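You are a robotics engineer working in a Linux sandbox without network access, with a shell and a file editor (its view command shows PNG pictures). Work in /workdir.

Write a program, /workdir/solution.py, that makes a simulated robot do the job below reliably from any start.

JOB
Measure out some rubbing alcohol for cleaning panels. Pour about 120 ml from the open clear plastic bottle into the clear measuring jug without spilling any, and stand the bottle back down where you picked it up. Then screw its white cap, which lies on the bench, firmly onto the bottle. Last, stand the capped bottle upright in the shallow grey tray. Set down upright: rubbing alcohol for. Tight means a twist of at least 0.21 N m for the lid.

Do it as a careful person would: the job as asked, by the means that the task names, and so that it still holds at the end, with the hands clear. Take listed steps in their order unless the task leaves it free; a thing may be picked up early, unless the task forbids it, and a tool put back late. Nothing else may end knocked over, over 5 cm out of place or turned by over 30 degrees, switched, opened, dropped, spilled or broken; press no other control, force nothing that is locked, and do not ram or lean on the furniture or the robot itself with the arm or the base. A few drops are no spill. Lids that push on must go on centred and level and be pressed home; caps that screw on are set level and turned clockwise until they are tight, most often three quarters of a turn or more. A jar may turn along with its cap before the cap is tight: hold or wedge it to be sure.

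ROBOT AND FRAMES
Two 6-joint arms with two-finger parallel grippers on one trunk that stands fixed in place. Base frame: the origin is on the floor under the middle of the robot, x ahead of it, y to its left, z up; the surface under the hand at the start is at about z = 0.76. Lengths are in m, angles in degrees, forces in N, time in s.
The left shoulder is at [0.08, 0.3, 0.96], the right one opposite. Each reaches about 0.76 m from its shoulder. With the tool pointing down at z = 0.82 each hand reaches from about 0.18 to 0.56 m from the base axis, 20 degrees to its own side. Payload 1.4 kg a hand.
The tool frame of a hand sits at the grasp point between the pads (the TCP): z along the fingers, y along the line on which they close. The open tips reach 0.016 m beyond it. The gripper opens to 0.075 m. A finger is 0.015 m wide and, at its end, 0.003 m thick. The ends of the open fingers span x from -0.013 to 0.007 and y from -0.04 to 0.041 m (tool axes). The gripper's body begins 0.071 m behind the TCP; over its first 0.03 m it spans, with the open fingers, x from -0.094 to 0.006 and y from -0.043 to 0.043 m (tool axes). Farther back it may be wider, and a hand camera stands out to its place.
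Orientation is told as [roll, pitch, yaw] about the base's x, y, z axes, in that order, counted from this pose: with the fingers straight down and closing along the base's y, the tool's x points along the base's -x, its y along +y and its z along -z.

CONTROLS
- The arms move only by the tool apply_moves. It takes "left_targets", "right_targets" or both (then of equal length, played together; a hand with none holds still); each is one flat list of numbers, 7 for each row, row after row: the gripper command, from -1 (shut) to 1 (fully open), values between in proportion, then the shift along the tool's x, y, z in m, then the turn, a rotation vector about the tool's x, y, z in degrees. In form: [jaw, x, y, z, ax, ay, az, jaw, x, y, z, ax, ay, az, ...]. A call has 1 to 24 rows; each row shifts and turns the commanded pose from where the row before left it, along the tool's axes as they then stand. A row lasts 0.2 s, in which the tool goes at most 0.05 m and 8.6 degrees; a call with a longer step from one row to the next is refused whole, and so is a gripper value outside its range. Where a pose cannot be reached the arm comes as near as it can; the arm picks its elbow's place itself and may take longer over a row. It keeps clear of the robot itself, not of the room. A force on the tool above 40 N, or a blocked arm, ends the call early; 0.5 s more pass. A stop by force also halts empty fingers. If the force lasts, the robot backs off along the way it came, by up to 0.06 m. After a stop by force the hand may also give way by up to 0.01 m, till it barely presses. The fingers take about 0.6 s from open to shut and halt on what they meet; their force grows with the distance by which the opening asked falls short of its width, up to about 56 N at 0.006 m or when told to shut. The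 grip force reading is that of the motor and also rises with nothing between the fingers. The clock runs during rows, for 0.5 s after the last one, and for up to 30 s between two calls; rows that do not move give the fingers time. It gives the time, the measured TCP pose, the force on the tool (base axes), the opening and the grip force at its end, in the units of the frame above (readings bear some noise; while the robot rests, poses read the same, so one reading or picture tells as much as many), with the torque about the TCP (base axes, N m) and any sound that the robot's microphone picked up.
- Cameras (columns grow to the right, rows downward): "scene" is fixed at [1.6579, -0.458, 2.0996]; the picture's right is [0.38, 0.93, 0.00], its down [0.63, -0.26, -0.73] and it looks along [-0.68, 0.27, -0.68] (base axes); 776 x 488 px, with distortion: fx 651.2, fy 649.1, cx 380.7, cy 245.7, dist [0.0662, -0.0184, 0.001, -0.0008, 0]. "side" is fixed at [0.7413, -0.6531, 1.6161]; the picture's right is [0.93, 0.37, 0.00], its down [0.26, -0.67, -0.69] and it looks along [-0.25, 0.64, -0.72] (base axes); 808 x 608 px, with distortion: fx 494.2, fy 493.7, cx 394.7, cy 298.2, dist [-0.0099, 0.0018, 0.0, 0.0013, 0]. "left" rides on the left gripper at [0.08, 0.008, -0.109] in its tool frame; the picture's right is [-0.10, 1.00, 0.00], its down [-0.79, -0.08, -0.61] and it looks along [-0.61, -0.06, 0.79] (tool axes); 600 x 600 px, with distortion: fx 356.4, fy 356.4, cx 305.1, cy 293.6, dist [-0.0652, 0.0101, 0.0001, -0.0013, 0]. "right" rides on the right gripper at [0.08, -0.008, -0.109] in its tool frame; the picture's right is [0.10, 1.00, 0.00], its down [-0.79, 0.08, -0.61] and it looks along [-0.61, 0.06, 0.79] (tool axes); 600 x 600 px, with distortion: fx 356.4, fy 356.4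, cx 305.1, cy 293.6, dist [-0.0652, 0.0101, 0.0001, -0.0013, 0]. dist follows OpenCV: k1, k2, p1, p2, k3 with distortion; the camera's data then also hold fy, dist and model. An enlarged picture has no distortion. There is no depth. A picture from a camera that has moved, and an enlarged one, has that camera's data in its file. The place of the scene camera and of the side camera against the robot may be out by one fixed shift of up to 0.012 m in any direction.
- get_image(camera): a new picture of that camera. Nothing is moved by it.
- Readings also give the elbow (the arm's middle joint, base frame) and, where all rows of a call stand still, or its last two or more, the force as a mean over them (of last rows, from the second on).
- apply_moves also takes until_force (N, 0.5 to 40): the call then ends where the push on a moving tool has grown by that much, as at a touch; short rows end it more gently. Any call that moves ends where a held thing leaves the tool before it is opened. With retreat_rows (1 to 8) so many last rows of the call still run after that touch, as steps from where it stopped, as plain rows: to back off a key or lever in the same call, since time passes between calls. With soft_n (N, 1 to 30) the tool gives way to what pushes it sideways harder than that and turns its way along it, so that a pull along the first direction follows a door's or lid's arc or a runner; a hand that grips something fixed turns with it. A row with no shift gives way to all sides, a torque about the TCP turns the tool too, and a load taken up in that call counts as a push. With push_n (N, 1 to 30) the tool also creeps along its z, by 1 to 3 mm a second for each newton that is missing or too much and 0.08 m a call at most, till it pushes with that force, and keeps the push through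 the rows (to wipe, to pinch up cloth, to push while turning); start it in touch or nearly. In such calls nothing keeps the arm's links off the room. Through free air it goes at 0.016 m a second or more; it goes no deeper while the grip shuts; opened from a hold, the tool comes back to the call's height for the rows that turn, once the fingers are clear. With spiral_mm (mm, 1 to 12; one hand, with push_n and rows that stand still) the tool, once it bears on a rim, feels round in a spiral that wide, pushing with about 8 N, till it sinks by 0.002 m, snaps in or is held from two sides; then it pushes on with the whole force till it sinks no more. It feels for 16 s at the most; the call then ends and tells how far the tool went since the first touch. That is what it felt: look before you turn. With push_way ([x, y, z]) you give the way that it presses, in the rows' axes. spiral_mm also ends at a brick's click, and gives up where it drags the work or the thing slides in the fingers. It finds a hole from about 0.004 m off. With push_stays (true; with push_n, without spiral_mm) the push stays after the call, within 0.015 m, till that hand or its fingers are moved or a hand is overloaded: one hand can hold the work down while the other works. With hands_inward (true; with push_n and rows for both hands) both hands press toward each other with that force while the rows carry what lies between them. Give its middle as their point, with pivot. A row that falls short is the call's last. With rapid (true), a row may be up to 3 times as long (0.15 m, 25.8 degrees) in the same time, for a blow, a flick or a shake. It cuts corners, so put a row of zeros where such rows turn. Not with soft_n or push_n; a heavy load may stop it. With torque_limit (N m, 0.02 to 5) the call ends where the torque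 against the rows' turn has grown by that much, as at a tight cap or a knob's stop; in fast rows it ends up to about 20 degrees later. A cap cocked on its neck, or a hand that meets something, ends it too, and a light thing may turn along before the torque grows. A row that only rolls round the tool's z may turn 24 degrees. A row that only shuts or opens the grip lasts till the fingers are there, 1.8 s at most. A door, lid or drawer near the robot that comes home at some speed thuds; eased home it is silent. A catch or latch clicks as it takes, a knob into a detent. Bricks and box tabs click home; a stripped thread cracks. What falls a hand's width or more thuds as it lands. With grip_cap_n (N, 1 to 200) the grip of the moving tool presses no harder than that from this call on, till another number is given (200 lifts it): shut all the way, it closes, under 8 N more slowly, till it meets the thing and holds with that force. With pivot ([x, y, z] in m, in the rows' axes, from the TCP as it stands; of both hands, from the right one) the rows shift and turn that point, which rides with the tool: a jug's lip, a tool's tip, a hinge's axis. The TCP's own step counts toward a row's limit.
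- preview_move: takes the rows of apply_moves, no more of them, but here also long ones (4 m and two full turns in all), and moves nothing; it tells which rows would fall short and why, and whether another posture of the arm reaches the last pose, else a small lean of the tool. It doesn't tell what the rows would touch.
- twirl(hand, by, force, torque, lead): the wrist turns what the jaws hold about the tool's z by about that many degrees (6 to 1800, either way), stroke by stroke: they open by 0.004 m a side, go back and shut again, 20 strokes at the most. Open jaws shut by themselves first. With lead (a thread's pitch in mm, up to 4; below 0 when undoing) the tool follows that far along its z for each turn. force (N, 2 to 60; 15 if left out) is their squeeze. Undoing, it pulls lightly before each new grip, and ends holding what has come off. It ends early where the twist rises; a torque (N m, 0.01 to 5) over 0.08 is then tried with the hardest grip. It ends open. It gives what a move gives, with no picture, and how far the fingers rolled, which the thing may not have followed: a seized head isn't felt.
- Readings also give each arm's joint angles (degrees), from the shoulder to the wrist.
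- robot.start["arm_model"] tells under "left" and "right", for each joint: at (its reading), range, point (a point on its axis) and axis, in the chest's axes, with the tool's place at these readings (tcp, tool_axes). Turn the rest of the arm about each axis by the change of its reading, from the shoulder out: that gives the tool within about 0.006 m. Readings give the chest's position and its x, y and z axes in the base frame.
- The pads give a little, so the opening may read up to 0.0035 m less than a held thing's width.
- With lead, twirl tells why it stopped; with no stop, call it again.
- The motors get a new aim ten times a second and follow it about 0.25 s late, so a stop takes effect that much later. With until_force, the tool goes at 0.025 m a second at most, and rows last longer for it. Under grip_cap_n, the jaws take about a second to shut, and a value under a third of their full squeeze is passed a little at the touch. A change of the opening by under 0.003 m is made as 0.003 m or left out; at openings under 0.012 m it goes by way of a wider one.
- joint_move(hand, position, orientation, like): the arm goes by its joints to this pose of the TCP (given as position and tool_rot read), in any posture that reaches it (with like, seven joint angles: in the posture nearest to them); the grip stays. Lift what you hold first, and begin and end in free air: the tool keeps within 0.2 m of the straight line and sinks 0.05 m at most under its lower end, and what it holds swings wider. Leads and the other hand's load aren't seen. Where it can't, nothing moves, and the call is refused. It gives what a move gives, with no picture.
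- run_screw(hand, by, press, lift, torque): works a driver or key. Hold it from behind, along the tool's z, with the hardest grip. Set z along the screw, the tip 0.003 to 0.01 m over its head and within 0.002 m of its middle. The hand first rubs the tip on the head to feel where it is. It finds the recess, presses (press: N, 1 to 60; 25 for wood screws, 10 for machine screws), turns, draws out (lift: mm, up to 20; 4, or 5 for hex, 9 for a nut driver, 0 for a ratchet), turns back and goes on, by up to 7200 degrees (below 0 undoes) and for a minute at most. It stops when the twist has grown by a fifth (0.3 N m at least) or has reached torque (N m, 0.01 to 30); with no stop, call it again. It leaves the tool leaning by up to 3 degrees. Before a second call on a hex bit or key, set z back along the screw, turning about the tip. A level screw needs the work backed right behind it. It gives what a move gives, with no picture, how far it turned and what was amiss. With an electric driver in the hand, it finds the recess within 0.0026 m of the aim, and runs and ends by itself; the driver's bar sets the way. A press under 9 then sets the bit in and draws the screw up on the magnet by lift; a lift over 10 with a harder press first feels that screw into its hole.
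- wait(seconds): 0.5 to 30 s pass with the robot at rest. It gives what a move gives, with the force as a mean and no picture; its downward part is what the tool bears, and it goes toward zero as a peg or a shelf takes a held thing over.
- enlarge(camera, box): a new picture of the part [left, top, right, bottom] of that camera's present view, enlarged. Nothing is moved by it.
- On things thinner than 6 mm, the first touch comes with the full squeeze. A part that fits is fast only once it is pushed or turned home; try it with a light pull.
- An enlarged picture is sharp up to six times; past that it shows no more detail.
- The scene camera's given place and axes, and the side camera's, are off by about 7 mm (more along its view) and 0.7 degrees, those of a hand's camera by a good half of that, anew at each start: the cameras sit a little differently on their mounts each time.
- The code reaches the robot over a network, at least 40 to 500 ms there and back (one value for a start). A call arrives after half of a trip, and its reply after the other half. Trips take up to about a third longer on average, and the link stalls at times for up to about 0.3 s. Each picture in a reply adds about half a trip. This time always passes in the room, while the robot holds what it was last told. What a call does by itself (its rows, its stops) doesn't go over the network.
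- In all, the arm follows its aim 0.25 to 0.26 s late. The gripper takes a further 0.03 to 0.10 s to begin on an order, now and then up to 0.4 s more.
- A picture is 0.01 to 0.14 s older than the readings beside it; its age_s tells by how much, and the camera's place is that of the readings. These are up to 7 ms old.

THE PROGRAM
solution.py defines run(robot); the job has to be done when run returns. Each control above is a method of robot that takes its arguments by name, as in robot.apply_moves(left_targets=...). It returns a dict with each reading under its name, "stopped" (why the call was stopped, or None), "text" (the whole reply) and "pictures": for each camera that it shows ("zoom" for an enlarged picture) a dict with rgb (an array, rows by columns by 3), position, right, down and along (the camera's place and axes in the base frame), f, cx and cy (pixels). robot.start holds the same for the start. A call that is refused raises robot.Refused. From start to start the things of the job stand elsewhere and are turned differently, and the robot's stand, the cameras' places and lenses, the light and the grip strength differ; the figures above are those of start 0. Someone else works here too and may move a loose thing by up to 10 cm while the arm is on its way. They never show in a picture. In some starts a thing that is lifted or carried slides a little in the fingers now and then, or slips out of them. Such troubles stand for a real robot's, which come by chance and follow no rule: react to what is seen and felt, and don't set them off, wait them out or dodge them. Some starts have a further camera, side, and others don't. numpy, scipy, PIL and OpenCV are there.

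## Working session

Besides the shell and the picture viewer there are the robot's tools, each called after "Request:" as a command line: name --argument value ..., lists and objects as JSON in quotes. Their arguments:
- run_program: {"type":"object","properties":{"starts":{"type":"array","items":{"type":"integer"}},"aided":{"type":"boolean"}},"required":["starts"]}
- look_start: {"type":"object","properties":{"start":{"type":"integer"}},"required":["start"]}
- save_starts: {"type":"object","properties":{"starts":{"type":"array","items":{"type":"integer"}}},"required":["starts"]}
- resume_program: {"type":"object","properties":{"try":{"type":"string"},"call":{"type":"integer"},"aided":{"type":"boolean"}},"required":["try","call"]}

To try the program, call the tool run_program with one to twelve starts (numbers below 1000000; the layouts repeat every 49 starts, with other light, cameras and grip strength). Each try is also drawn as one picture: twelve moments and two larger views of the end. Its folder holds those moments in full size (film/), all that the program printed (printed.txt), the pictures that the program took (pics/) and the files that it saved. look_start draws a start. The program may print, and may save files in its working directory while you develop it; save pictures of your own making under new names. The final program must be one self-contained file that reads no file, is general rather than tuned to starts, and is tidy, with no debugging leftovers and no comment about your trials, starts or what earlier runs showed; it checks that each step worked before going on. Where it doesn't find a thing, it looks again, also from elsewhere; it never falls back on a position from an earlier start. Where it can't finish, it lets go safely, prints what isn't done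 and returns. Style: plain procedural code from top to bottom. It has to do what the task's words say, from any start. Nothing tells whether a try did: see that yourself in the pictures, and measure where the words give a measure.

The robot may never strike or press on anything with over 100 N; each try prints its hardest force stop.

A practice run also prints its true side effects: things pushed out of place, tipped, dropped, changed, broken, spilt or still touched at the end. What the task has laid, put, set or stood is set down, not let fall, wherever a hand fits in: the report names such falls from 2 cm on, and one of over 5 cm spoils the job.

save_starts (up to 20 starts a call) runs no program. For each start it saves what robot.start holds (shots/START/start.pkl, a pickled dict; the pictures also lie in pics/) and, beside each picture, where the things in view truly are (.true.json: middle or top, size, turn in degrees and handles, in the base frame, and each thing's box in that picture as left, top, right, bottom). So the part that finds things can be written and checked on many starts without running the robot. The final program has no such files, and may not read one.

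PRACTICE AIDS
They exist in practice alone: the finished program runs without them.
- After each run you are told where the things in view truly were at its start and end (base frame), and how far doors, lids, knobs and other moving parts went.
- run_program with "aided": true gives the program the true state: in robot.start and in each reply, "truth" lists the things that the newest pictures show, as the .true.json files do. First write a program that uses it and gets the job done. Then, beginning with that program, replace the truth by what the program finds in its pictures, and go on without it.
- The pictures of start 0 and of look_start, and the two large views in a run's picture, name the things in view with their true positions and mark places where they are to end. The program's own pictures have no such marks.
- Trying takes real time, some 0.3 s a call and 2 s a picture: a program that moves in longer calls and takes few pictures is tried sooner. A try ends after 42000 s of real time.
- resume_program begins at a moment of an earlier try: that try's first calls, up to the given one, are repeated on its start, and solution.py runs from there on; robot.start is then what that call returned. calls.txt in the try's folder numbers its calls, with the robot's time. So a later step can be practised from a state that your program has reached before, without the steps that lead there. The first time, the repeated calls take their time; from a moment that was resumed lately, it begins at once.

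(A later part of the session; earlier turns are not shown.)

View /workdir/v/a.png

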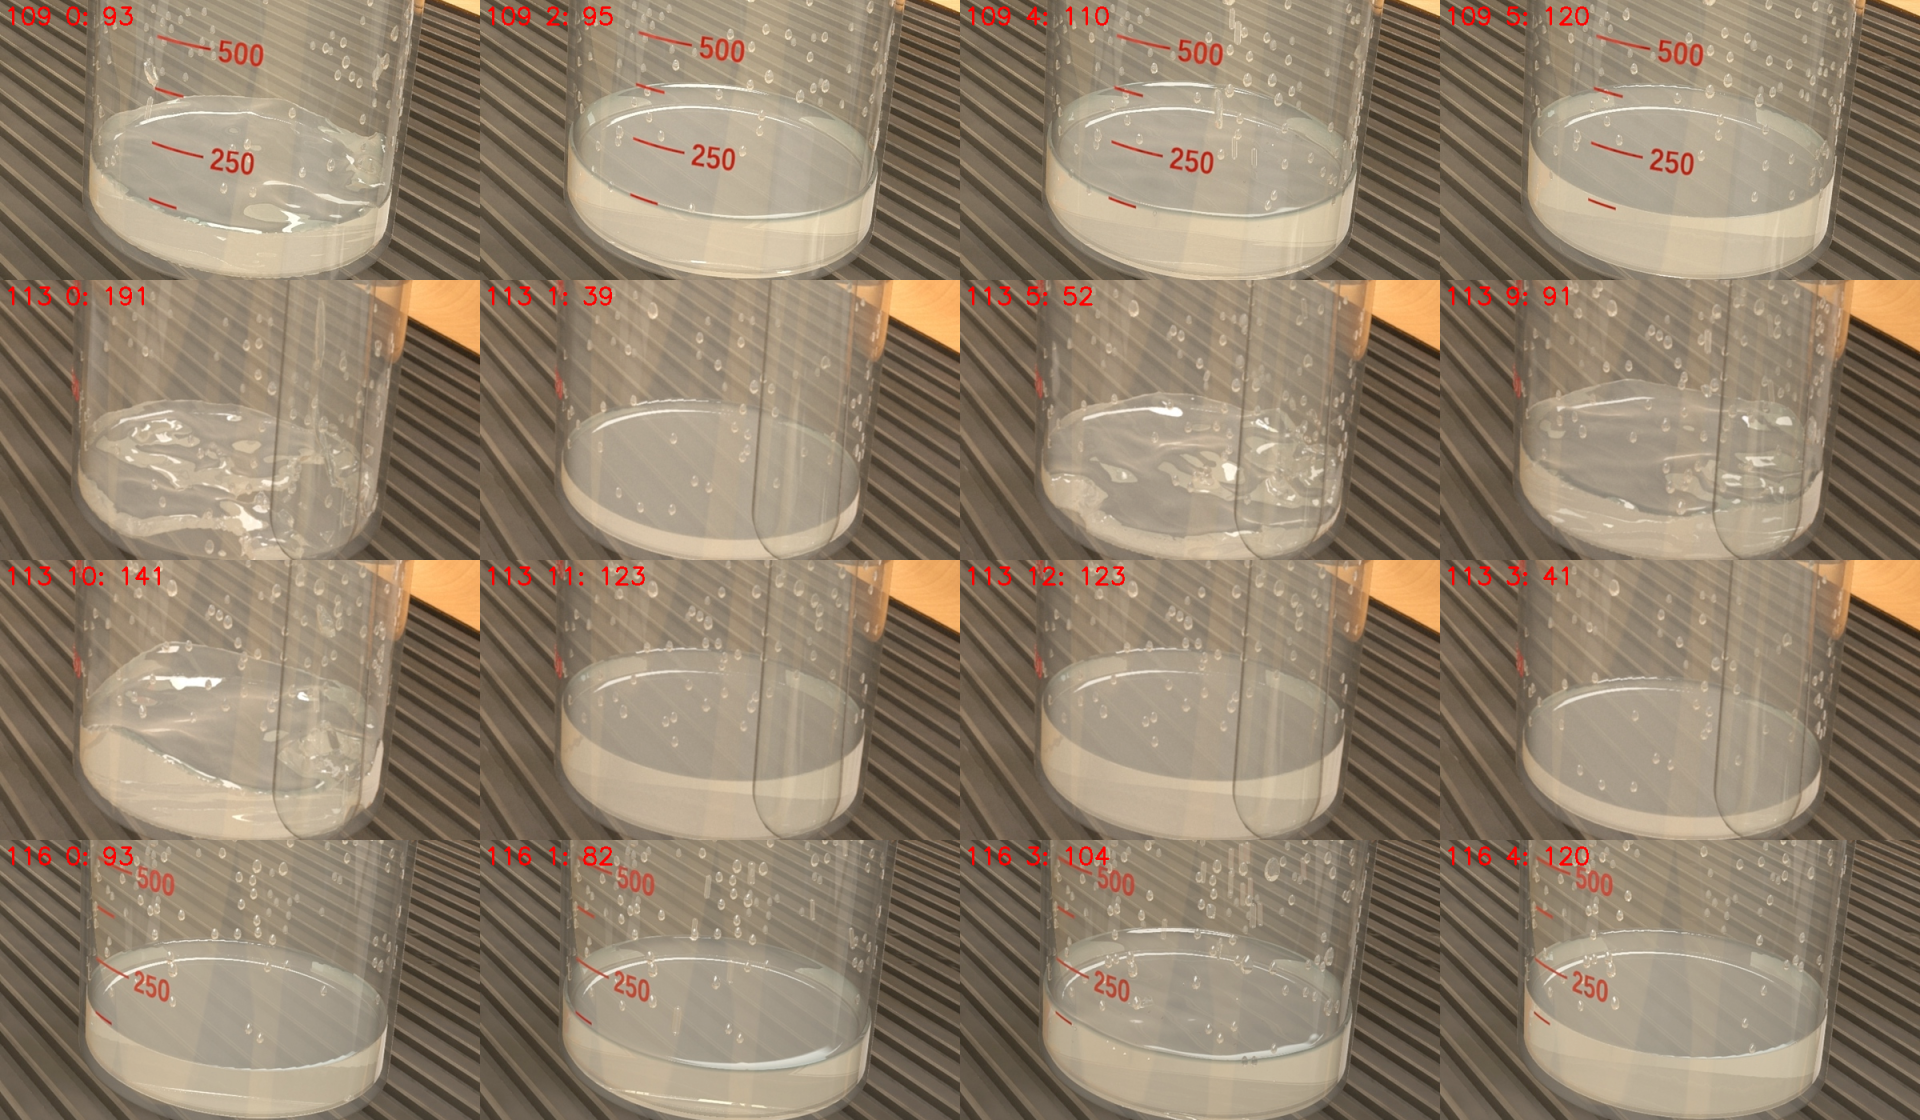

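```bash
cd /workdir && ls && wc -l parts/*.py && cat parts/a_base.py parts/b_move.py parts/c_cam.py
```

```text
dev
parts
parts_v1
pics
runs
shots
solution.py
start0
v
  207 parts/a_base.py
   97 parts/b_move.py
  147 parts/c_cam.py
  164 parts/d_room.py
  224 parts/e_find.py
   83 parts/f_survey.py
  194 parts/g_grasp.py
  153 parts/h_pour.py
  168 parts/i_cap.py
   77 parts/j_run.py
 1514 total
"""Pour 120 ml from the bottle into the jug, stand the bottle back, cap it, stand it in the tray."""
from functools import lru_cache
from itertools import product

import cv2
import numpy as np
from scipy.optimize import least_squares, minimize
from scipy.spatial.distance import cdist
from scipy.spatial.transform import Rotation

# Lengths are in m, angles in degrees, volumes in ml.
BENCH = 0.76                        # height of the bench top
RIB = 0.0142                        # pitch of the mat's ribs, which run along y
UP = np.array([0.0, 0.0, 1.0])
TOOL_DOWN = np.diag([-1.0, 1.0, -1.0])
JOINTS = [0, 1, 3, 4, 5, 6]         # the six real joints among the seven that are read
JAW = 0.075                         # widest opening
TRAY = np.array([0.15, 0.12, 0.035])  # half length, half width, height
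TRAY_FLOOR = 0.004
JUG_RIM, JUG_FLOOR = 0.145, 0.004   # heights over the jug's foot
LIP, COLLAR = 0.158, 0.142          # heights over the bottle's foot
CAP_HOME = 0.146                    # height over the bottle's foot of the rim of a cap that is screwed down
DOSE = 120.0


class Setback(Exception):
    """Something is not as a step needs it; the step has to be begun again."""


# ---------------------------------------------------------------- geometry

def unit(v):
    v = np.asarray(v, float)
    return v / np.linalg.norm(v, axis=-1, keepdims=True)


def spin(vector):
    """Rotation matrix of a rotation vector in radians."""
    return cv2.Rodrigues(np.asarray(vector, float))[0]


def spin_of(R):
    """Rotation vector, in radians, of a rotation matrix."""
    return Rotation.from_matrix(R).as_rotvec()


def turn(axis, degrees):
    return spin(unit(axis) * np.radians(degrees))


def angle_between(a, b):
    return np.degrees(np.arccos(np.clip(unit(a) @ unit(b), -1, 1)))


def swing(a, b):
    """The least rotation that takes direction a to direction b."""
    axis = np.cross(unit(a), unit(b))
    return turn(axis, angle_between(a, b)) if np.linalg.norm(axis) > 1e-9 else np.eye(3)


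def heading(degrees):
    return np.array([np.cos(np.radians(degrees)), np.sin(np.radians(degrees)), 0.0])


def bearing(v):
    return np.degrees(np.arctan2(v[1], v[0]))


def aim(azimuth, pitch, roll=0.0):
    """Tool axes with the fingers toward an azimuth, so many degrees below the level."""
    return turn(UP, azimuth) @ turn([0, 1, 0], pitch - 90) @ TOOL_DOWN @ turn(UP, roll)


def blend(a, b, step=0.02, step_angle=5.0):
    """Poses on the straight way from pose a (left out) to pose b."""
    w = spin_of(b[1] @ a[1].T)
    n = max(1, int(np.ceil(max(np.linalg.norm(b[0] - a[0]) / step, np.degrees(np.linalg.norm(w)) / step_angle))))
    return [(a[0] + (b[0] - a[0]) * k / n, spin(w * k / n) @ a[1]) for k in range(1, n + 1)]


# ---------------------------------------------------------------- arm model
# The readings come from the motors, so each arm gets a model of its errors that is fitted to
# pictures of the mat. All poses below are true poses unless they are called "read".

# Likely values and spreads of: joint offsets, sag per N m, tilt of the arm's foot, error of the TCP
# at the start, and turn of the camera on its mount.
LIKELY_ERRORS = np.r_[[0, 0, 0.7, 0, 0, 0], [0.05, 0.03, 0.25, 0.6], np.radians([0, -1.3, 0]), [0] * 6]
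ERROR_SPREADS = np.r_[[0.4, 0.5, 0.6, 3.0, 2.0, 4.0], [0.02, 0.04, 0.12, 0.3], np.radians([0.15, 0.35, 0.1]),
                      [0.002] * 3, np.radians([0.3] * 3)]
LINK_WEIGHTS = np.array([12.0, 9.0, 4.0, 3.5, 6.0])


def read_pose(reply, hand):
    R = Rotation.from_euler("xyz", reply[hand + "_tool_rot"], degrees=True).as_matrix() @ TOOL_DOWN
    return np.array(reply[hand + "_position"]), R


def camera_axes(picture):
    return Rotation.from_matrix(np.c_[picture["right"], picture["down"], picture["along"]]).as_matrix()


def make_arm(robot, hand):
    model, chest = robot.start["arm_model"][hand], np.array(robot.start["chest position"])
    axes = unit(np.array(model["axis"])[JOINTS])
    arm = {"robot": robot, "hand": hand, "side": 1 if hand == "left" else -1, "jaw": 1.0,
           "home": np.array(model["at"])[JOINTS], "range": np.array(model["range"])[JOINTS],
           "points": np.array(model["point"])[JOINTS] + chest, "axes": axes,
           "tcp": np.array(model["tcp"]) + chest,
           "tool": Rotation.from_matrix(np.array(model["tool_axes"]).T).as_matrix(),
           "levelled": [], "mount_shift": np.zeros(3), "held": None, "reply": robot.start}
    p, R = read_pose(robot.start, hand)
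    picture = robot.start["pictures"][hand]
    arm["mount_read"] = (R.T @ (picture["position"] - p), R.T @ camera_axes(picture))
    arm["lens"] = {key: picture[key] for key in ("f", "fy", "cx", "cy", "dist")}
    arm["width"] = len(picture["rgb"])
    arm["sent"] = joints_now(arm)
    set_errors(arm, np.zeros(len(ERROR_SPREADS)))
    return arm


def chain(arm, q):
    """The TCP's pose, and the joints' points and axes, of a faultless arm."""
    R, t, points, axes = np.eye(3), np.zeros(3), [], []
    for point, axis, angle in zip(arm["points"], arm["axes"], np.radians(q - arm["home"])):
        points.append(R @ point + t)
        axes.append(R @ axis)
        R = R @ spin(axis * angle)
        t = points[-1] - R @ point
    return R @ arm["tcp"] + t, R @ arm["tool"], np.array(points), np.array(axes)


def sag_torques(arm, q):
    """Torque of the links' weight on joints 2 to 5."""
    p, R, points, axes = chain(arm, q)
    middles = np.vstack([(points[1:4] + points[2:5]) / 2, points[5], p + R @ [-0.044, 0, -0.09]])
    levers = np.array([LINK_WEIGHTS[i - 1:] @ (middles[i - 1:] - points[i]) for i in range(1, 5)])
    return levers[:, 0] * axes[1:5, 1] - levers[:, 1] * axes[1:5, 0]


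def joint_errors(arm, q):
    return arm["offsets"] + np.r_[0, arm["sag"] * sag_torques(arm, q), 0]


def set_errors(arm, x):
    e = LIKELY_ERRORS + x * ERROR_SPREADS
    arm.update(errors=x, offsets=e[:6], sag=e[6:10], foot=spin(e[10:13]))
    arm["shift"] = arm["tcp"] + e[13:16] - arm["foot"] @ chain(arm, arm["home"] + joint_errors(arm, arm["home"]))[0]
    arm["mount"] = (spin(e[16:19]) @ (arm["mount_read"][0] + arm["mount_shift"]), spin(e[16:19]) @ arm["mount_read"][1])


def true_pose(arm, q):
    p, R = chain(arm, q + joint_errors(arm, q))[:2]
    return arm["foot"] @ p + arm["shift"], arm["foot"] @ R


def solve_chain(arm, p, R, q, offsets):
    """Joint readings that, with these offsets, bring the chain to a pose; and by how much they miss."""
    for _ in range(30):
        at, axes_now, points, axes = chain(arm, q + offsets)
        miss = np.r_[p - at, 0.2 * cv2.Rodrigues(R @ axes_now.T)[0][:, 0]]
        if miss @ miss < 1e-9:
            break
        J = np.r_[np.cross(axes, at - points).T, 0.2 * axes.T]
        dq = np.degrees(J.T @ np.linalg.solve(J @ J.T + 2e-5 * np.eye(6), miss))
        moved = np.clip(q + dq * min(1, 30 / np.abs(dq).max()), arm["range"][:, 0], arm["range"][:, 1])
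        if np.abs(moved - q).max() < 0.002:
            break
        q = moved
    return q, np.linalg.norm(miss)


def joints_for(arm, pose, q=None, spare=2.0):
    """Joint readings for a true pose, or None if it is out of reach."""
    q = arm["home"] if q is None else q
    p, R = arm["foot"].T @ (pose[0] - arm["shift"]), arm["foot"].T @ pose[1]
    for _ in range(2):
        q, miss = solve_chain(arm, p, R, q, joint_errors(arm, q))
        if miss > 0.004:
            return None
    room = min((q - arm["range"][:, 0]).min(), (arm["range"][:, 1] - q).min())
    return q if miss < 0.0003 and room >= spare and q[2] > 22 else None


def joints_now(arm):
    q = np.array(arm["reply"][arm["hand"] + "_joint angles"])[JOINTS]
    return solve_chain(arm, *read_pose(arm["reply"], arm["hand"]), q, 0)[0]


def pose_now(arm):
    return true_pose(arm, joints_now(arm))


def camera_at(arm, pose):
    return pose[0] + pose[1] @ arm["mount"][0], pose[1] @ arm["mount"][1]


def calibrate(arm):
    """Fit the arm's errors to all of its pictures that were levelled on the mat."""
    def misfit(x):
        set_errors(arm, x)
        rows = [x]
        for q, height, axes, weights in arm["levelled"]:
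            C, A = camera_at(arm, true_pose(arm, q))
            r = weights @ np.r_[spin_of(axes @ A.T), height - C[2]]
            rows.append(r / (1 + r @ r / 9) ** 0.25)
        return np.concatenate(rows)
    set_errors(arm, least_squares(misfit, arm["errors"], max_nfev=12, ftol=1e-3).x)


# ---------------------------------------------------------------- moving
# The joints are soft, so the command leads the arm. arm["sent"] is the posture last commanded.

def gap(arm):
    return arm["reply"][arm["hand"] + "_finger_gap"]


def take_reply(arm, reply):
    """Note the newest readings, and make sure that both hands still have what they held."""
    arm["reply"] = arm["other"]["reply"] = reply
    for each in (arm, arm["other"]):
        held = each["held"]
        if held and gap(each) < held["width"] - 0.008:
            each["held"] = None
            raise Setback(f"the {held['name']} slipped out of the fingers")


def wait(arm, seconds):
    take_reply(arm, arm["robot"].wait(seconds=seconds))


def lead_now(arm):
    return arm["sent"] - joints_now(arm)


def command(arm, postures, **options):
    """Command these postures, one row each. Returns whether a torque limit ended the move."""
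    p, R = chain(arm, arm["sent"])[:2]
    rows = []
    for q in postures:
        for p_next, R_next in blend((p, R), chain(arm, q)[:2], 0.048, 8.4):
            rows.append((q, [arm["jaw"], *(R.T @ (p_next - p)), *np.degrees(spin_of(R.T @ R_next))]))
            p, R = p_next, R_next
    for first in range(0, len(rows), 24):
        batch = rows[first:first + 24]
        targets = {arm["hand"] + "_targets": [float(v) for _, row in batch for v in row]}
        arm["reply"] = reply = arm["robot"].apply_moves(**targets, **options)
        arm["sent"] = joints_now(arm) if reply["stopped"] else batch[-1][0]
        take_reply(arm, reply)
        if reply["stopped"]:
            if "torque_limit" in options and "torque" in reply["stopped"]:
                return True
            raise Setback(reply["stopped"])
    return False


def play(arm, postures, **options):
    """Take the arm through postures; the command keeps the lead that it has."""
    return command(arm, np.array(postures) + lead_now(arm), **options)


def postures_along(arm, poses, q=None, spare=0.5):
    """Postures for one pose after another, or None if any is out of reach."""
    postures = []
    for pose in poses:
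        q = joints_for(arm, pose, q, spare)
        if q is None:
            return None
        postures.append(q)
    return postures


def follow(arm, poses, **options):
    postures = postures_along(arm, poses, joints_now(arm))
    if postures is None:
        raise Setback(f"the {arm['hand']} hand cannot reach where it has to go")
    return play(arm, postures, **options)


def move(arm, pose, step=0.015):
    """Move the tool on a straight line."""
    follow(arm, blend(pose_now(arm), pose, step))


def settle(arm, pose, within=0.0015, tries=3):
    """Take out what the joints' friction and sag have left of the way to a pose."""
    for _ in range(tries):
        p, R = pose_now(arm)
        if np.linalg.norm(p - pose[0]) < within and np.linalg.norm(spin_of(R @ pose[1].T)) < 0.015:
            break
        move(arm, pose, 0.008)


def joint_line(arm, q_from, q_to, step=0.03, step_angle=7.0):
    """Postures on the straight way in joint space, close enough together to be rows."""
    coarse = [chain(arm, q_from + (q_to - q_from) * k / 6)[:2] for k in range(7)]
    n = 6 * max(max(np.linalg.norm(b[0] - a[0]) / step, np.degrees(np.linalg.norm(spin_of(b[1] @ a[1].T))) / step_angle)
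                for a, b in zip(coarse, coarse[1:]))
    n = max(1, int(np.ceil(n)))
    return [q_from + (q_to - q_from) * k / n for k in range(1, n + 1)]


def set_jaw(arm, opening, **options):
    arm["jaw"] = float(np.clip(2 * opening / JAW - 1, -1, 1))
    command(arm, [arm["sent"]] * 4, **options)


# ---------------------------------------------------------------- pictures
# A view is a picture with its camera's true place C and axes A (columns: right, down, along).

def rays(view, pixels):
    """Directions, in the camera's axes, of these pixels."""
    K = np.array([[view["f"], 0, view["cx"]], [0, view["fy"], view["cy"]], [0, 0, 1]])
    flat = cv2.undistortPoints(np.asarray(pixels, float).reshape(-1, 1, 2), K, view["dist"]).reshape(-1, 2)
    return np.c_[flat, np.ones(len(flat))]


def project(view, points):
    """Pixels of points; those behind the camera or far outside its field land far off the picture."""
    d = (np.asarray(points) - view["C"]) @ view["A"]
    depth = np.maximum(d[..., 2], 1e-6)
    x, y = d[..., 0] / depth, d[..., 1] / depth
    r2 = x * x + y * y
    k1, k2, p1, p2 = view["dist"][:4]
    scale = 1 + k1 * r2 + k2 * r2 * r2
    u = view["cx"] + view["f"] * (x * scale + 2 * p1 * x * y + p2 * (r2 + 2 * x * x))
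    v = view["cy"] + view["fy"] * (y * scale + 2 * p2 * x * y + p1 * (r2 + 2 * y * y))
    return np.where((r2 < 3)[..., None], np.stack([u, v], -1), -5000.0)


def make_view(picture):
    return {"rgb": np.asarray(picture["rgb"]), "f": picture["f"], "fy": picture.get("fy", picture["f"]),
            "cx": picture["cx"], "cy": picture["cy"], "dist": np.asarray(picture.get("dist", np.zeros(5)), float),
            "C": np.asarray(picture["position"], float), "A": camera_axes(picture)}


def rib_direction(view, shade, usable):
    """The direction in which the mat's ribs seem to run, and the pixels that show ribs."""
    smooth = cv2.GaussianBlur(shade, (0, 0), 0.8)
    gx, gy = cv2.Scharr(smooth, -1, 1, 0) / 32, cv2.Scharr(smooth, -1, 0, 1) / 32
    a, b, c = (cv2.GaussianBlur(t, (0, 0), 3) for t in (gx * gx, gx * gy, gy * gy))
    picked = np.zeros_like(usable)
    picked[4:-4:3, 4:-4:3] = True
    picked &= usable & (np.hypot(a - c, 2 * b) > 0.6 * (a + c + 1e-5))
    if picked.sum() < 600:
        return None, None
    across = 0.5 * np.arctan2(2 * b, a - c)[picked]
    pixels, along = np.argwhere(picked)[:, ::-1], np.c_[-np.sin(across), np.cos(across)]
    normals = unit(np.cross(rays(view, pixels - along), rays(view, pixels + along)) @ view["A"].T)
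    direction = np.array([0.0, 1.0, 0.0])
    for width in (0.2, 0.15, 0.1, 0.07, 0.05, 0.03, 0.03, 0.03):
        weight = np.clip(1 - (normals @ direction / width) ** 2, 0, 1) ** 2
        direction = np.linalg.eigh((normals * weight[:, None]).T @ normals)[1][:, 0]
        direction = direction * np.sign(direction[1])
    agree = np.zeros_like(shade)
    agree[picked] = weight > 0.3
    return direction, usable & (cv2.blur(agree, (15, 15)) > 0.6 / 9)


def level_on_mat(view, doubt):
    """The camera's height and axes, and their weights, as the mat's evenly spaced ribs give them; or None."""
    grey = view["rgb"].mean(2).astype(np.float32)
    shade = np.log(grey + 10)
    directions = rays(view, np.argwhere(grey >= 0)[:, ::-1]).reshape(*grey.shape, 3)
    usable = (unit(directions) @ view["A"][2] < -0.3) & (cv2.dilate(cv2.blur(grey, (7, 7)), np.ones((7, 7))) < 135)
    direction, ribs = rib_direction(view, shade, usable)
    if direction is None or ribs.sum() < 9000:
        return None
    A = swing(direction, [0, 1, 0]) @ view["A"]
    ripple = np.clip(shade - cv2.GaussianBlur(shade, (0, 0), 8), -0.25, 0.25)[ribs]
    d = directions[ribs] @ A.T
    profile, bins = np.histogram(np.arctan2(d[:, 0], -d[:, 2]), np.arange(-1.3, 1.3, 0.002), weights=ripple)
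    angles, profile = bins[:-1][profile != 0] + 0.001, profile[profile != 0]

    def power(phases, weights):
        wave = np.exp(2j * np.pi / RIB * phases)
        return sum(np.abs(w @ weights) ** 2 for w in (wave, wave * wave, wave * wave * wave))

    heights = view["C"][2] - BENCH + np.arange(-0.003, 0.003, 0.0005 / doubt) * doubt
    tilts = np.radians(np.arange(-doubt, doubt, 0.15))
    powers = np.array([power(heights[:, None] * np.tan(angles + tilt), profile) for tilt in tilts])
    i, j = np.unravel_index(powers.argmax(), powers.shape)
    A = spin([0, -tilts[i], 0]) @ A
    every = max(1, len(ripple) // 25000)
    d, ripple = directions[ribs][::every] @ A.T, ripple[::every]

    def blur(x):
        turned = d @ spin(x[:3] * 0.003).T
        return -power((heights[j] + x[3] * 0.001) * turned[:, 0] / -turned[:, 2], ripple) / len(ripple) / (ripple @ ripple)

    best = minimize(blur, np.zeros(4), method="BFGS", options={"gtol": 1e-4})
    if -best.fun < 0.15:
        return None
    h = heights[j]
    x, y = (h * d[:, :2] / -d[:, 2:]).T
    slopes = np.c_[x * y / h, -h - x * x / h, -y, x / h, np.ones(len(x))] * ripple[:, None]
    scale = np.array([0.0002, 0.0005, 0.0002, 0.0005])
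    spread = np.linalg.inv(slopes.T @ slopes / (ripple @ ripple))[:4, :4] * np.outer(scale, scale)
    weights = np.linalg.inv(np.linalg.cholesky(spread + np.diag([0.0017, 0.0017, 0.0017, 0.0005]) ** 2))
    return BENCH + h + best.x[3] * 0.001, spin(best.x[:3] * 0.003) @ A, weights


def place_view(arm, view):
    """Give a view the place that the arm's model, as it now stands, finds for it."""
    C, A = camera_at(arm, true_pose(arm, view["q"]))
    view["C"], view["A"] = C + A @ view["offset"], A @ view["crop"]
    return view


def look(arm, box=None):
    """A view from the hand's camera, enlarged if a box is given."""
    robot, hand, q = arm["robot"], arm["hand"], joints_now(arm)
    shift, axes = arm["mount_read"]
    reply = robot.get_image(camera=hand) if box is None else robot.enlarge(camera=hand, box=[int(v) for v in box])
    view = make_view(reply["pictures"][hand if box is None else "zoom"])
    if box is None:
        R = view["A"] @ axes.T
        q = solve_chain(arm, view["C"] - R @ shift, R, q, 0)[0]
    p, R = chain(arm, q)[:2]
    view.update(q=q, hand=hand, offset=(view["C"] - p - R @ shift) @ R @ axes, crop=(R @ axes).T @ view["A"],
                free=np.ones(view["rgb"].shape[:2], np.uint8))
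    return place_view(arm, view)


def look_closely(arm, point, radius):
    """An enlarged view of a ball of this radius round a point."""
    C, A = camera_at(arm, pose_now(arm))
    half = np.clip(arm["lens"]["f"] * radius / ((point - C) @ A[:, 2]), 50, 280)
    u, v = np.clip(project({**arm["lens"], "C": C, "A": A}, point), half, arm["width"] - 1 - half)
    return look(arm, [u - half, v - half, u + half, v + half])


def look_at_bench(arm):
    """A whole view with the robot masked out. It also refines the arm's model."""
    view = look(arm)
    levelled = level_on_mat(view, 10.0 if len(arm["levelled"]) < 3 else 2.0)
    if levelled:
        arm["levelled"].append((view["q"], *levelled))
        calibrate(arm)
        place_view(arm, view)
    view["free"] = free_pixels(view, np.vstack([robot_balls(arm, view["q"]), robot_balls(arm["other"])]))
    return view


def free_pixels(view, balls):
    """Which pixels the robot doesn't cover."""
    free = np.full(view["rgb"].shape[:2], 255, np.uint8)
    depths = (balls[:, :3] - view["C"]) @ view["A"][:, 2]
    for (u, v), depth, radius in zip(project(view, balls[:, :3]), depths, balls[:, 3]):
        if depth > 0.02 and u > -4000:
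            cv2.circle(free, (int(u), int(v)), int(view["f"] * (radius + 0.004) / depth), 0, -1)
    return free
```

```bash
cd /workdir && cat parts/d_room.py parts/e_find.py
```

```text
# ---------------------------------------------------------------- room to move
# The robot's parts and what it holds are balls (x, y, z, radius). The things on the bench are sets
# of upright posts (x, y, radius, height). room[name] is the foot and the azimuth of a thing that
# stands in a known place.

POSTS = {"bottle": [(0, 0, 0.031, 0.125), (0, 0, 0.018, 0.164)],
         "cap": [(0, 0, 0.016, 0.016)],
         "jug": [(0, 0, 0.062, 0.147), (-0.058, 0, 0.014, 0.147), (0.083, 0, 0.02, 0.142)],
         "tray": [(a * (TRAY[0] - 0.006), b * (TRAY[1] - 0.006), 0.008, TRAY[2])
                  for k in np.linspace(-1, 1, 21) for a, b in ((k, 1), (k, -1), (1, k), (-1, k))]}


def balls_between(a, b, radius, spacing=0.02):
    n = int(np.ceil(np.linalg.norm(np.subtract(b, a)) / spacing)) + 1
    return np.c_[np.linspace(a, b, n), np.full(n, radius)]


@lru_cache(maxsize=None)
def hand_balls(opening):
    """The hand in its tool axes."""
    balls = [balls_between((-0.044, 0, -0.095), (-0.044, 0, -0.19), 0.029),
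             balls_between((0.0, 0, -0.13), (0.07, 0, -0.122), 0.008),
             balls_between((0.087, -0.006, -0.119), (0.087, 0.006, -0.119), 0.021)]
    for y in (-0.031, 0.0, 0.031):
        balls.append(balls_between((-0.082, y, -0.078), (-0.006, y, -0.078), 0.014))
    for side in (-1, 1):
        for x, z, thick in ((-0.006, 0.014, 0.003), (-0.018, 0.0, 0.006), (-0.036, -0.02, 0.010),
                            (-0.055, -0.04, 0.019), (-0.081, -0.06, 0.028)):
            y = side * (opening + thick) / 2
            balls.append(balls_between((x, y, z), (0.007 - thick / 2, y, z), thick / 2 + 0.001, 0.012))
    return np.vstack(balls)


def load_balls(held):
    """What a hand holds, in its tool axes."""
    if held is None:
        return np.zeros((0, 4))
    if held["name"] == "cap":
        balls = np.array([(0, 0, 0.012, 0.018)])
    else:
        balls = np.vstack([balls_between((0, 0, 0.032), (0, 0, 0.108), 0.032), [(0, 0, 0.15, 0.02)],
                           [(*(0.024 * heading(a) + 0.009 * UP), 0.009) for a in range(0, 360, 45)]])
    return placed(balls, (held["foot"], swing(UP, held["axis"])))


def placed(balls, pose):
    return np.c_[pose[0] + balls[:, :3] @ pose[1].T, balls[:, 3]]


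def robot_balls(arm, q=None):
    """An arm with its hand and what it holds, in a posture or as it stands."""
    q = joints_now(arm) if q is None else q
    p, R, points, axes = chain(arm, q + joint_errors(arm, q))
    hand = np.vstack([hand_balls(round(gap(arm), 3)), load_balls(arm["held"])])
    balls = np.vstack([balls_between(points[1], points[2], 0.042, 0.04), balls_between(points[2], points[3], 0.04, 0.03),
                       balls_between(points[3], points[4] + 0.028 * axes[4], 0.04, 0.03), placed(hand, (p, R))])
    return placed(balls, (arm["shift"], arm["foot"]))


def posts_of(name, place):
    """A thing's posts as x, y, radius and the height of their tops."""
    posts = np.array(POSTS[name])
    middles = place["foot"] + posts[:, :2] @ turn(UP, place["azimuth"]).T[:2]
    return np.c_[middles[:, :2], posts[:, 2], middles[:, 2] + posts[:, 3]]


def room_round(balls, room, others, without=None):
    """The least distance from these balls to the things on the bench, to other balls and to the bench.

    The bench's height is well known, so the hand may come closer to it than to the rest.
    """
    distances = [balls[:, 2] - BENCH + 0.015, (cdist(balls[:, :3], others[:, :3]) - others[:, 3]).min(1)]
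    for name, place in room.items():
        if name != without:
            posts = posts_of(name, place)
            beside = np.maximum(cdist(balls[:, :2], posts[:, :2]) - posts[:, 2], 0)
            distances.append(np.hypot(beside, np.maximum(balls[:, 2:3] - posts[:, 3], 0)).min(1))
    return (np.min(distances, 0) - balls[:, 3]).min()


def clearance(arm, room, postures, without=None):
    balls = np.vstack([robot_balls(arm, q) for q in postures])
    return room_round(balls, room, robot_balls(arm["other"]), without)


def first_good(options, enough, least):
    """Of (clearance, option) pairs, the first option that is clear enough, else the clearest; or None."""
    best = (least, None)
    for pair in options:
        if pair[0] >= enough:
            return pair[1]
        best = max(best, pair, key=lambda each: each[0])
    return best[1]


def rest_posture(arm):
    return joints_for(arm, (np.array([0.32, 0.36 * arm["side"], 1.08]), aim(-20 * arm["side"], 60)))


def raised(arm, q, height):
    """A posture above this one, in which the arm and its load are at least so high over the bench."""
    p, R = true_pose(arm, q)
    balls = robot_balls(arm, q)
    rise = max(0, BENCH + height - (balls[:, 2] - balls[:, 3]).min())
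    outward = heading(bearing(p - arm["points"][0]))
    for back in (0, 0.04, 0.08, 0.12, 0.16, -0.04):
        above = joints_for(arm, (p + rise * UP - back * outward, R), q)
        if above is not None:
            return above
    return q


def go(arm, room, goal):
    """Take the arm to a posture by the lowest way that is free."""
    start = joints_now(arm)
    ends = clearance(arm, room, [start, goal])
    detours = [[]]
    for height in (0.07, 0.12, 0.2):
        above_start, above_goal = raised(arm, start, height), raised(arm, goal, height)
        detours += [[above_start], [above_goal], [above_start, above_goal]]
    if arm["held"] is None:
        detours.append([above_start, rest_posture(arm), above_goal])

    def leg(a, b):
        if arm["held"] is None:
            return joint_line(arm, a, b)
        return postures_along(arm, blend(true_pose(arm, a), true_pose(arm, b), 0.016), a) or joint_line(arm, a, b, 0.016)

    def ways():
        for detour in detours:
            stops = [start, *detour, goal]
            way = [q for a, b in zip(stops, stops[1:]) for q in leg(a, b)]
            yield clearance(arm, room, way), way

    way = first_good(ways(), min(0.03, ends - 0.2 * abs(ends)), min(0.008, ends - 0.003))
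    if way is None:
        raise Setback(f"the {arm['hand']} arm has no free way")
    play(arm, way)


def go_to(arm, room, pose):
    goal = joints_for(arm, pose)
    if goal is None:
        raise Setback(f"the {arm['hand']} hand cannot reach where it has to go")
    go(arm, room, goal)
    settle(arm, pose, 0.003)


def rest(arm, room):
    go(arm, room, rest_posture(arm))


def back_out(arm, room, name):
    """Take the open hand straight away from a thing."""
    p, R = pose_now(arm)
    back = -heading(bearing(R[:, 2]))
    ways = [postures_along(arm, blend((p, R), (p + a * back + b * UP, R), 0.012), joints_now(arm))
            for a, b in ((0.075, 0.035), (0.06, 0.07), (0.03, 0.1), (0, 0.11), (0.04, 0.04))]
    way = first_good(((clearance(arm, room, way[1:], name), way) for way in ways if way), 0.016, -1)
    if way is None:
        raise Setback(f"the {arm['hand']} hand cannot back out")
    play(arm, way)


# ---------------------------------------------------------------- finding things
# A round thing is known by its outline, a table of probes. Each probe compares the picture just
# inside and just outside of an edge. Its columns: height, radius, angle from the side that faces the
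# camera (nan on a silhouette), side of the silhouette, slope of the wall, kind of edge, weight.

# The inside is brighter, is darker, is seen through plastic, is the mat seen through plastic, or just differs.
BRIGHT, DARK, VEIL, HAZE, ANY = range(5)


def arc(z, radius, first, last, n, kind, weight=1.0):
    return [(z, radius, np.radians(a), 0, 0, kind, weight) for a in np.linspace(first, last, n)]


def flanks(z0, r0, z1, r1, n, kind, weight=1.0):
    return [(z, r, np.nan, side, (r1 - r0) / (z1 - z0), kind, weight)
            for side in (-1, 1) for z, r in np.linspace((z0, r0), (z1, r1), n)]


OUTLINES = {name: np.array(probes) for name, probes in {
    "cap": arc(0.0005, 0.016, -75, 75, 9, BRIGHT) + arc(0.0155, 0.0156, 105, 255, 9, BRIGHT)
    + flanks(0.003, 0.016, 0.013, 0.016, 3, BRIGHT),
    "bottle": flanks(0.038, 0.031, 0.092, 0.031, 8, BRIGHT) + arc(0.034, 0.031, -70, 70, 10, BRIGHT)
    + arc(0.096, 0.031, 110, 250, 10, BRIGHT, 0.7) + arc(0.142, 0.0162, 0, 340, 18, BRIGHT, 0.5)
    + arc(0.142, 0.0128, 0, 340, 18, DARK, 0.3) + flanks(0.006, 0.031, 0.028, 0.031, 3, VEIL, 0.5),
    "jug": flanks(0.006, 0.0502, 0.12, 0.0585, 14, VEIL, 0.7) + arc(0.145, 0.06, 100, 260, 16, VEIL, 0.7)
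    + arc(0.0, 0.0495, -75, 75, 14, HAZE) + arc(0.004, 0.048, 80, 280, 18, HAZE),
    "near bottle": flanks(0.007, 0.0302, 0.03, 0.0302, 5, ANY) + flanks(0.037, 0.031, 0.093, 0.031, 11, ANY)
    + flanks(0.112, 0.0302, 0.122, 0.0231, 3, ANY, 0.7) + arc(0.0022, 0.028, -60, 60, 10, ANY, 0.7)
    + arc(0.0332, 0.031, -65, 65, 14, ANY) + arc(0.0967, 0.031, -65, 65, 14, ANY),
    "near cap": arc(0.0, 0.0159, -80, 80, 20, BRIGHT) + arc(0.0162, 0.0145, 110, 250, 12, BRIGHT, 0.7)
    + flanks(0.002, 0.016, 0.013, 0.016, 8, BRIGHT),
    "neck": arc(0.1402, 0.0158, -80, 80, 20, BRIGHT) + arc(0.1418, 0.0158, 95, 265, 16, BRIGHT, 0.7)
    + arc(0.1415, 0.0124, -70, 70, 12, DARK, 0.5) + flanks(0.147, 0.0129, 0.156, 0.0129, 4, ANY, 0.7)
    + arc(LIP, 0.0129, 100, 260, 8, ANY, 0.7),
    "jug foot": arc(0.0, 0.0495, -70, 70, 20, BRIGHT) + arc(JUG_FLOOR, 0.048, -70, 70, 20, BRIGHT)
    + flanks(0.006, 0.0502, 0.05, 0.0535, 8, VEIL),
}.items()}
SURE = {"bottle": 0.25, "cap": 0.38, "jug": 0.22, "tray": 0.33,     # the least scores that count as seen
        "near bottle": 0.16, "near cap": 0.3, "neck": 0.14}


def shade_at(view, pixels, blur):
    """Log colours at these pixels, blurred by so many pixels."""
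    level = max(0, int(round(2 * np.log2(blur / 0.6))))
    shades = view.setdefault("shades", {})
    if level not in shades:
        shades[level] = cv2.GaussianBlur(np.log(view["rgb"].astype(np.float32) + 12), (0, 0), 0.6 * 2 ** (level / 2))
    return cv2.remap(shades[level], pixels.astype(np.float32), None, cv2.INTER_LINEAR, borderMode=cv2.BORDER_REPLICATE)


def seen_at(view, pixels):
    return cv2.remap(view["free"], pixels.astype(np.float32), None, cv2.INTER_NEAREST) > 0


def edge_votes(view, points, tangents, kinds, reach):
    """How well each edge shows (-1 to 1), and whether it is in sight. The inside lies left of the tangent."""
    inward = reach * unit(np.cross(view["C"] - points, tangents))
    inner, outer = project(view, points + inward), project(view, points - inward)
    seen = seen_at(view, inner) & seen_at(view, outer)
    if not seen.any():
        return np.zeros(seen.shape), seen
    blur = 0.22 * np.median(np.linalg.norm(inner[seen] - outer[seen], axis=1))
    inside, outside = shade_at(view, inner, blur), shade_at(view, outer, blur)
    step = (inside - outside).mean(-1)
    dim = np.tanh((4.95 - outside.mean(-1)) / 0.15)
    bluer = np.tanh((inside - outside) @ [-20, 0, 20]) * np.exp(-step * step * 2)
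    veil, haze = step * dim / 0.2, step / 0.3
    differs = np.linalg.norm(inside - outside, axis=-1)
    votes = np.choose(kinds, [step / (np.abs(step) + 0.35), -step / (np.abs(step) + 0.35),
                              1.2 * veil / (1 + veil * veil) + 0.3 * bluer,
                              (1.2 * haze / (1 + haze * haze) + 0.3 * bluer) * (dim + 1) / 2,
                              differs / (differs + 0.3) - 0.2])
    return votes * seen, seen


def outline_votes(view, outline, bases, axes, reach):
    z, r, angle, side, slope, kind = outline.T[:6]
    to_camera = view["C"] - bases
    height = (to_camera * axes).sum(1, keepdims=True)
    away = np.linalg.norm(to_camera - height * axes, axis=1, keepdims=True)
    u = ((to_camera - height * axes) / away)[:, None]
    w = np.cross(axes[:, None], u)
    angle = np.where(side == 0, angle, side * np.arccos(np.clip((r + slope * (height - z)) / away, -1, 1)))[..., None]
    out = np.cos(angle) * u + np.sin(angle) * w
    points = bases[:, None] + z[:, None] * axes[:, None] + r[:, None] * out
    tangents = np.where(side[:, None] == 0, np.cos(angle) * w - np.sin(angle) * u,
                        side[:, None] * (axes[:, None] + slope[:, None] * out))
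    return edge_votes(view, points, tangents, kind.astype(int), reach)


def outline_score(views, outline, bases, axes, reach):
    """For each base point and axis, how well the outline shows in the views; and in how many views' worth."""
    axes, weights = np.broadcast_to(axes, bases.shape), outline[:, 6] / outline[:, 6].sum()
    votes, seen = np.sum([np.array(outline_votes(view, outline, bases, axes, reach)) @ weights for view in views], 0)
    return votes / (seen + 0.15 * len(views)), seen


def close_in(score, spans, reaches, samples=300):
    """The numbers, each within about its span of zero, that score best as the probes' reach narrows."""
    random = np.random.default_rng(0)
    best, spread = np.zeros(len(spans)), np.diag(np.square(spans) / 3)
    for reach in reaches:
        tried = np.vstack([best, random.multivariate_normal(best, spread, samples)])
        scores = score(tried, reach)
        top = tried[np.argsort(-scores)[:max(8, samples // 25)]]
        best, spread = top[:4].mean(0), 1.2 * np.cov(top.T) + 0.06 * spread
    return best, scores.max()


def find_standing(views, name, near=None, within=0.0):
    """The foot of a round thing that stands on the bench, anywhere or near a place, and how well it shows."""
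    outline = OUTLINES[name]
    if near is None:
        spots = np.mgrid[0.26:0.80:0.009, -0.66:0.62:0.009].reshape(2, -1).T
    else:
        spots = np.mgrid[-within:within + 0.001:0.006, -within:within + 0.001:0.006].reshape(2, -1).T + near[:2]
    spots = np.c_[spots, np.full(len(spots), BENCH)]
    scores = outline_score(views, outline[::2] if near is None else outline, spots, UP, 0.007)[0]
    found = []
    while len(found) < 3 and scores.max() > -1:
        spot = spots[scores.argmax()]
        scores[np.linalg.norm(spots - spot, axis=1) < 0.025] = -1
        shift, score = close_in(lambda x, reach: outline_score(views, outline, spot + x @ np.eye(2, 3), UP, reach)[0],
                                [0.009, 0.009], [0.004, 0.003, 0.002, 0.002], 100)
        found.append((spot + shift @ np.eye(2, 3), score))
    return max(found, key=lambda each: each[1])


def find_handle(views, jug):
    """The azimuth of the jug's handle, told by the red numbers of the scale, which lie 84 degrees before it."""
    azimuths = np.arange(0, 360, 3)
    heights = np.array([0.0345, 0.05, 0.065, 0.079, 0.0935, 0.1065, 0.1195])
    outward = np.array([heading(azimuth - 84) for azimuth in azimuths])
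    points = jug + outward[:, None] * (0.0495 + 0.0735 * heights)[:, None] + heights[:, None] * UP
    scores = np.zeros(len(azimuths))
    for view in views:
        pixels = project(view, points)
        redness, seen = shade_at(view, pixels, 0.9) @ [1, -1, 0], seen_at(view, pixels)
        ripple = np.tanh(np.diff(redness) * [-1, 1, -1, 1, -1, 1] / 0.05)
        scores += (ripple * seen[:, 1:] * seen[:, :-1]).sum(1)
    return azimuths[sum(np.roll(scores, k) for k in (-2, -1, 0, 1, 2)).argmax()]


def tray_score(views, places, reach):
    """For each place (x, y, azimuth), how well the tray's outline shows in the views."""
    steps = np.linspace(-0.75, 0.75, 6)
    spots = np.array([(k, step) for k in (1, -1) for step in steps] + [(step, k) for k in (1, -1) for step in steps])
    turns = np.exp(1j * np.radians(places[:, 2:]))
    rim, out = places[:, :2] @ [[1], [1j]] + turns * (spots * TRAY[:2] @ [1, 1j]), turns * (np.fix(spots) @ [1, 1j])
    rim, out = (np.stack([z.real, z.imag, 0 * z.real], -1) for z in (rim, out))
    votes, seen = 0, 0
    for view in views:
        facing = ((view["C"] - rim) * out).sum(-1, keepdims=True) > 0
        points = rim + BENCH * UP + np.where(facing, -0.005 * out, TRAY[2] * UP)
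        view_votes, view_seen = edge_votes(view, points, np.cross(UP, out), BRIGHT, reach)
        votes, seen = votes + view_votes.mean(1), seen + view_seen.mean(1)
    return votes / (seen + 0.15 * len(views))


def find_tray(views, near=None, within=0.0):
    """The tray's place (x, y, azimuth), anywhere or near a place, and how well it shows."""
    if near is None:
        places = np.mgrid[0.3:0.74:0.025, -0.66:0.62:0.025, 0:180:10].reshape(3, -1).T
    else:
        places = np.mgrid[-within:within + 0.001:0.015, -within:within + 0.001:0.015, -30:31:6].reshape(3, -1).T + near
    place = places[tray_score(views, places, 0.02).argmax()]
    found = []
    for first in (place, place + [0, 0, 90]):
        shift, score = close_in(lambda x, reach: tray_score(views, first + x, reach), [0.04, 0.04, 8],
                                [0.02, 0.012, 0.008, 0.005, 0.004])
        found.append((first + shift, score))
    return max(found, key=lambda each: each[1])


def find(views, name, near=None):
    """Where a thing stands, anywhere or as far from a place as it may have been moved; None if it isn't seen."""
    if name == "tray":
        place, score = find_tray(views, near and np.r_[near["foot"][:2], near["azimuth"]], 0.12)
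        foot, azimuth = np.r_[place[:2], BENCH], place[2]
    else:
        foot, score = find_standing(views, name, near and near["foot"], 0.12)
        azimuth = find_handle(views, foot) if name == "jug" else 0.0
    return {"foot": foot, "azimuth": azimuth} if score > SURE[name] else None


def fit_outline(view, name, foot, axis, spans, reaches):
    """The foot and axis of a round thing that is seen from near by, and how well it shows.

    The spans tell how far the guess may be out: sideways, in depth, along the axis, and in the lean of the axis
    (radians) sideways and in depth.
    """
    outline, spans = OUTLINES[name], np.array(spans) + 1e-9
    sideways = unit(np.cross(axis, view["C"] - foot))
    frame = np.array([sideways, np.cross(axis, sideways), axis])

    def moved(x):
        axes = unit(axis + x[:, 3:] @ frame[:2])
        return foot + x[:, :3] @ frame - outline[:, 0].mean() * (axes - axis), axes

    def score(x, reach):
        return outline_score([view], outline, *moved(x), reach)[0] - 0.01 * np.square(x / spans).sum(1)

    best, best_score = close_in(score, spans, reaches, 500)
    feet, axes = moved(best[None])
    return feet[0], axes[0], best_score


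def fit_mount(arm, views):
    """Find where the camera sits on the hand from the outline of the open fingers in its views."""
    corners = np.array([(-0.0493, 0.0405, -0.0285), (-0.0086, 0.0381, 0.0155), (0.005, 0.0381, 0.0155),
                        (0.005, 0.0404, 0.0155), (0.0067, 0.0467, -0.0195), (0.0067, 0.0616, -0.0535)])
    probes = np.array([(a + (b - a) * (k + 0.5) / n, b - a)
                       for a, b, n in zip(corners, corners[1:], (8, 2, 2, 6, 6)) for k in range(n)])
    points, tangents = np.vstack([probes, probes * [1, -1, 1]]).transpose(1, 0, 2)
    on_hand = [{**view, "C": arm["mount_read"][0], "A": arm["mount_read"][1], "free": np.ones_like(view["free"])}
               for view in views]

    def score(shifts, reach):
        return np.mean([edge_votes(view, points - shifts[:, None], tangents, ANY, reach)[0] for view in on_hand], (0, 2))

    arm["mount_shift"] = close_in(score, [0.008] * 3, [0.004, 0.003, 0.002, 0.0012, 0.0008, 0.0006, 0.0006])[0]
    calibrate(arm)
```

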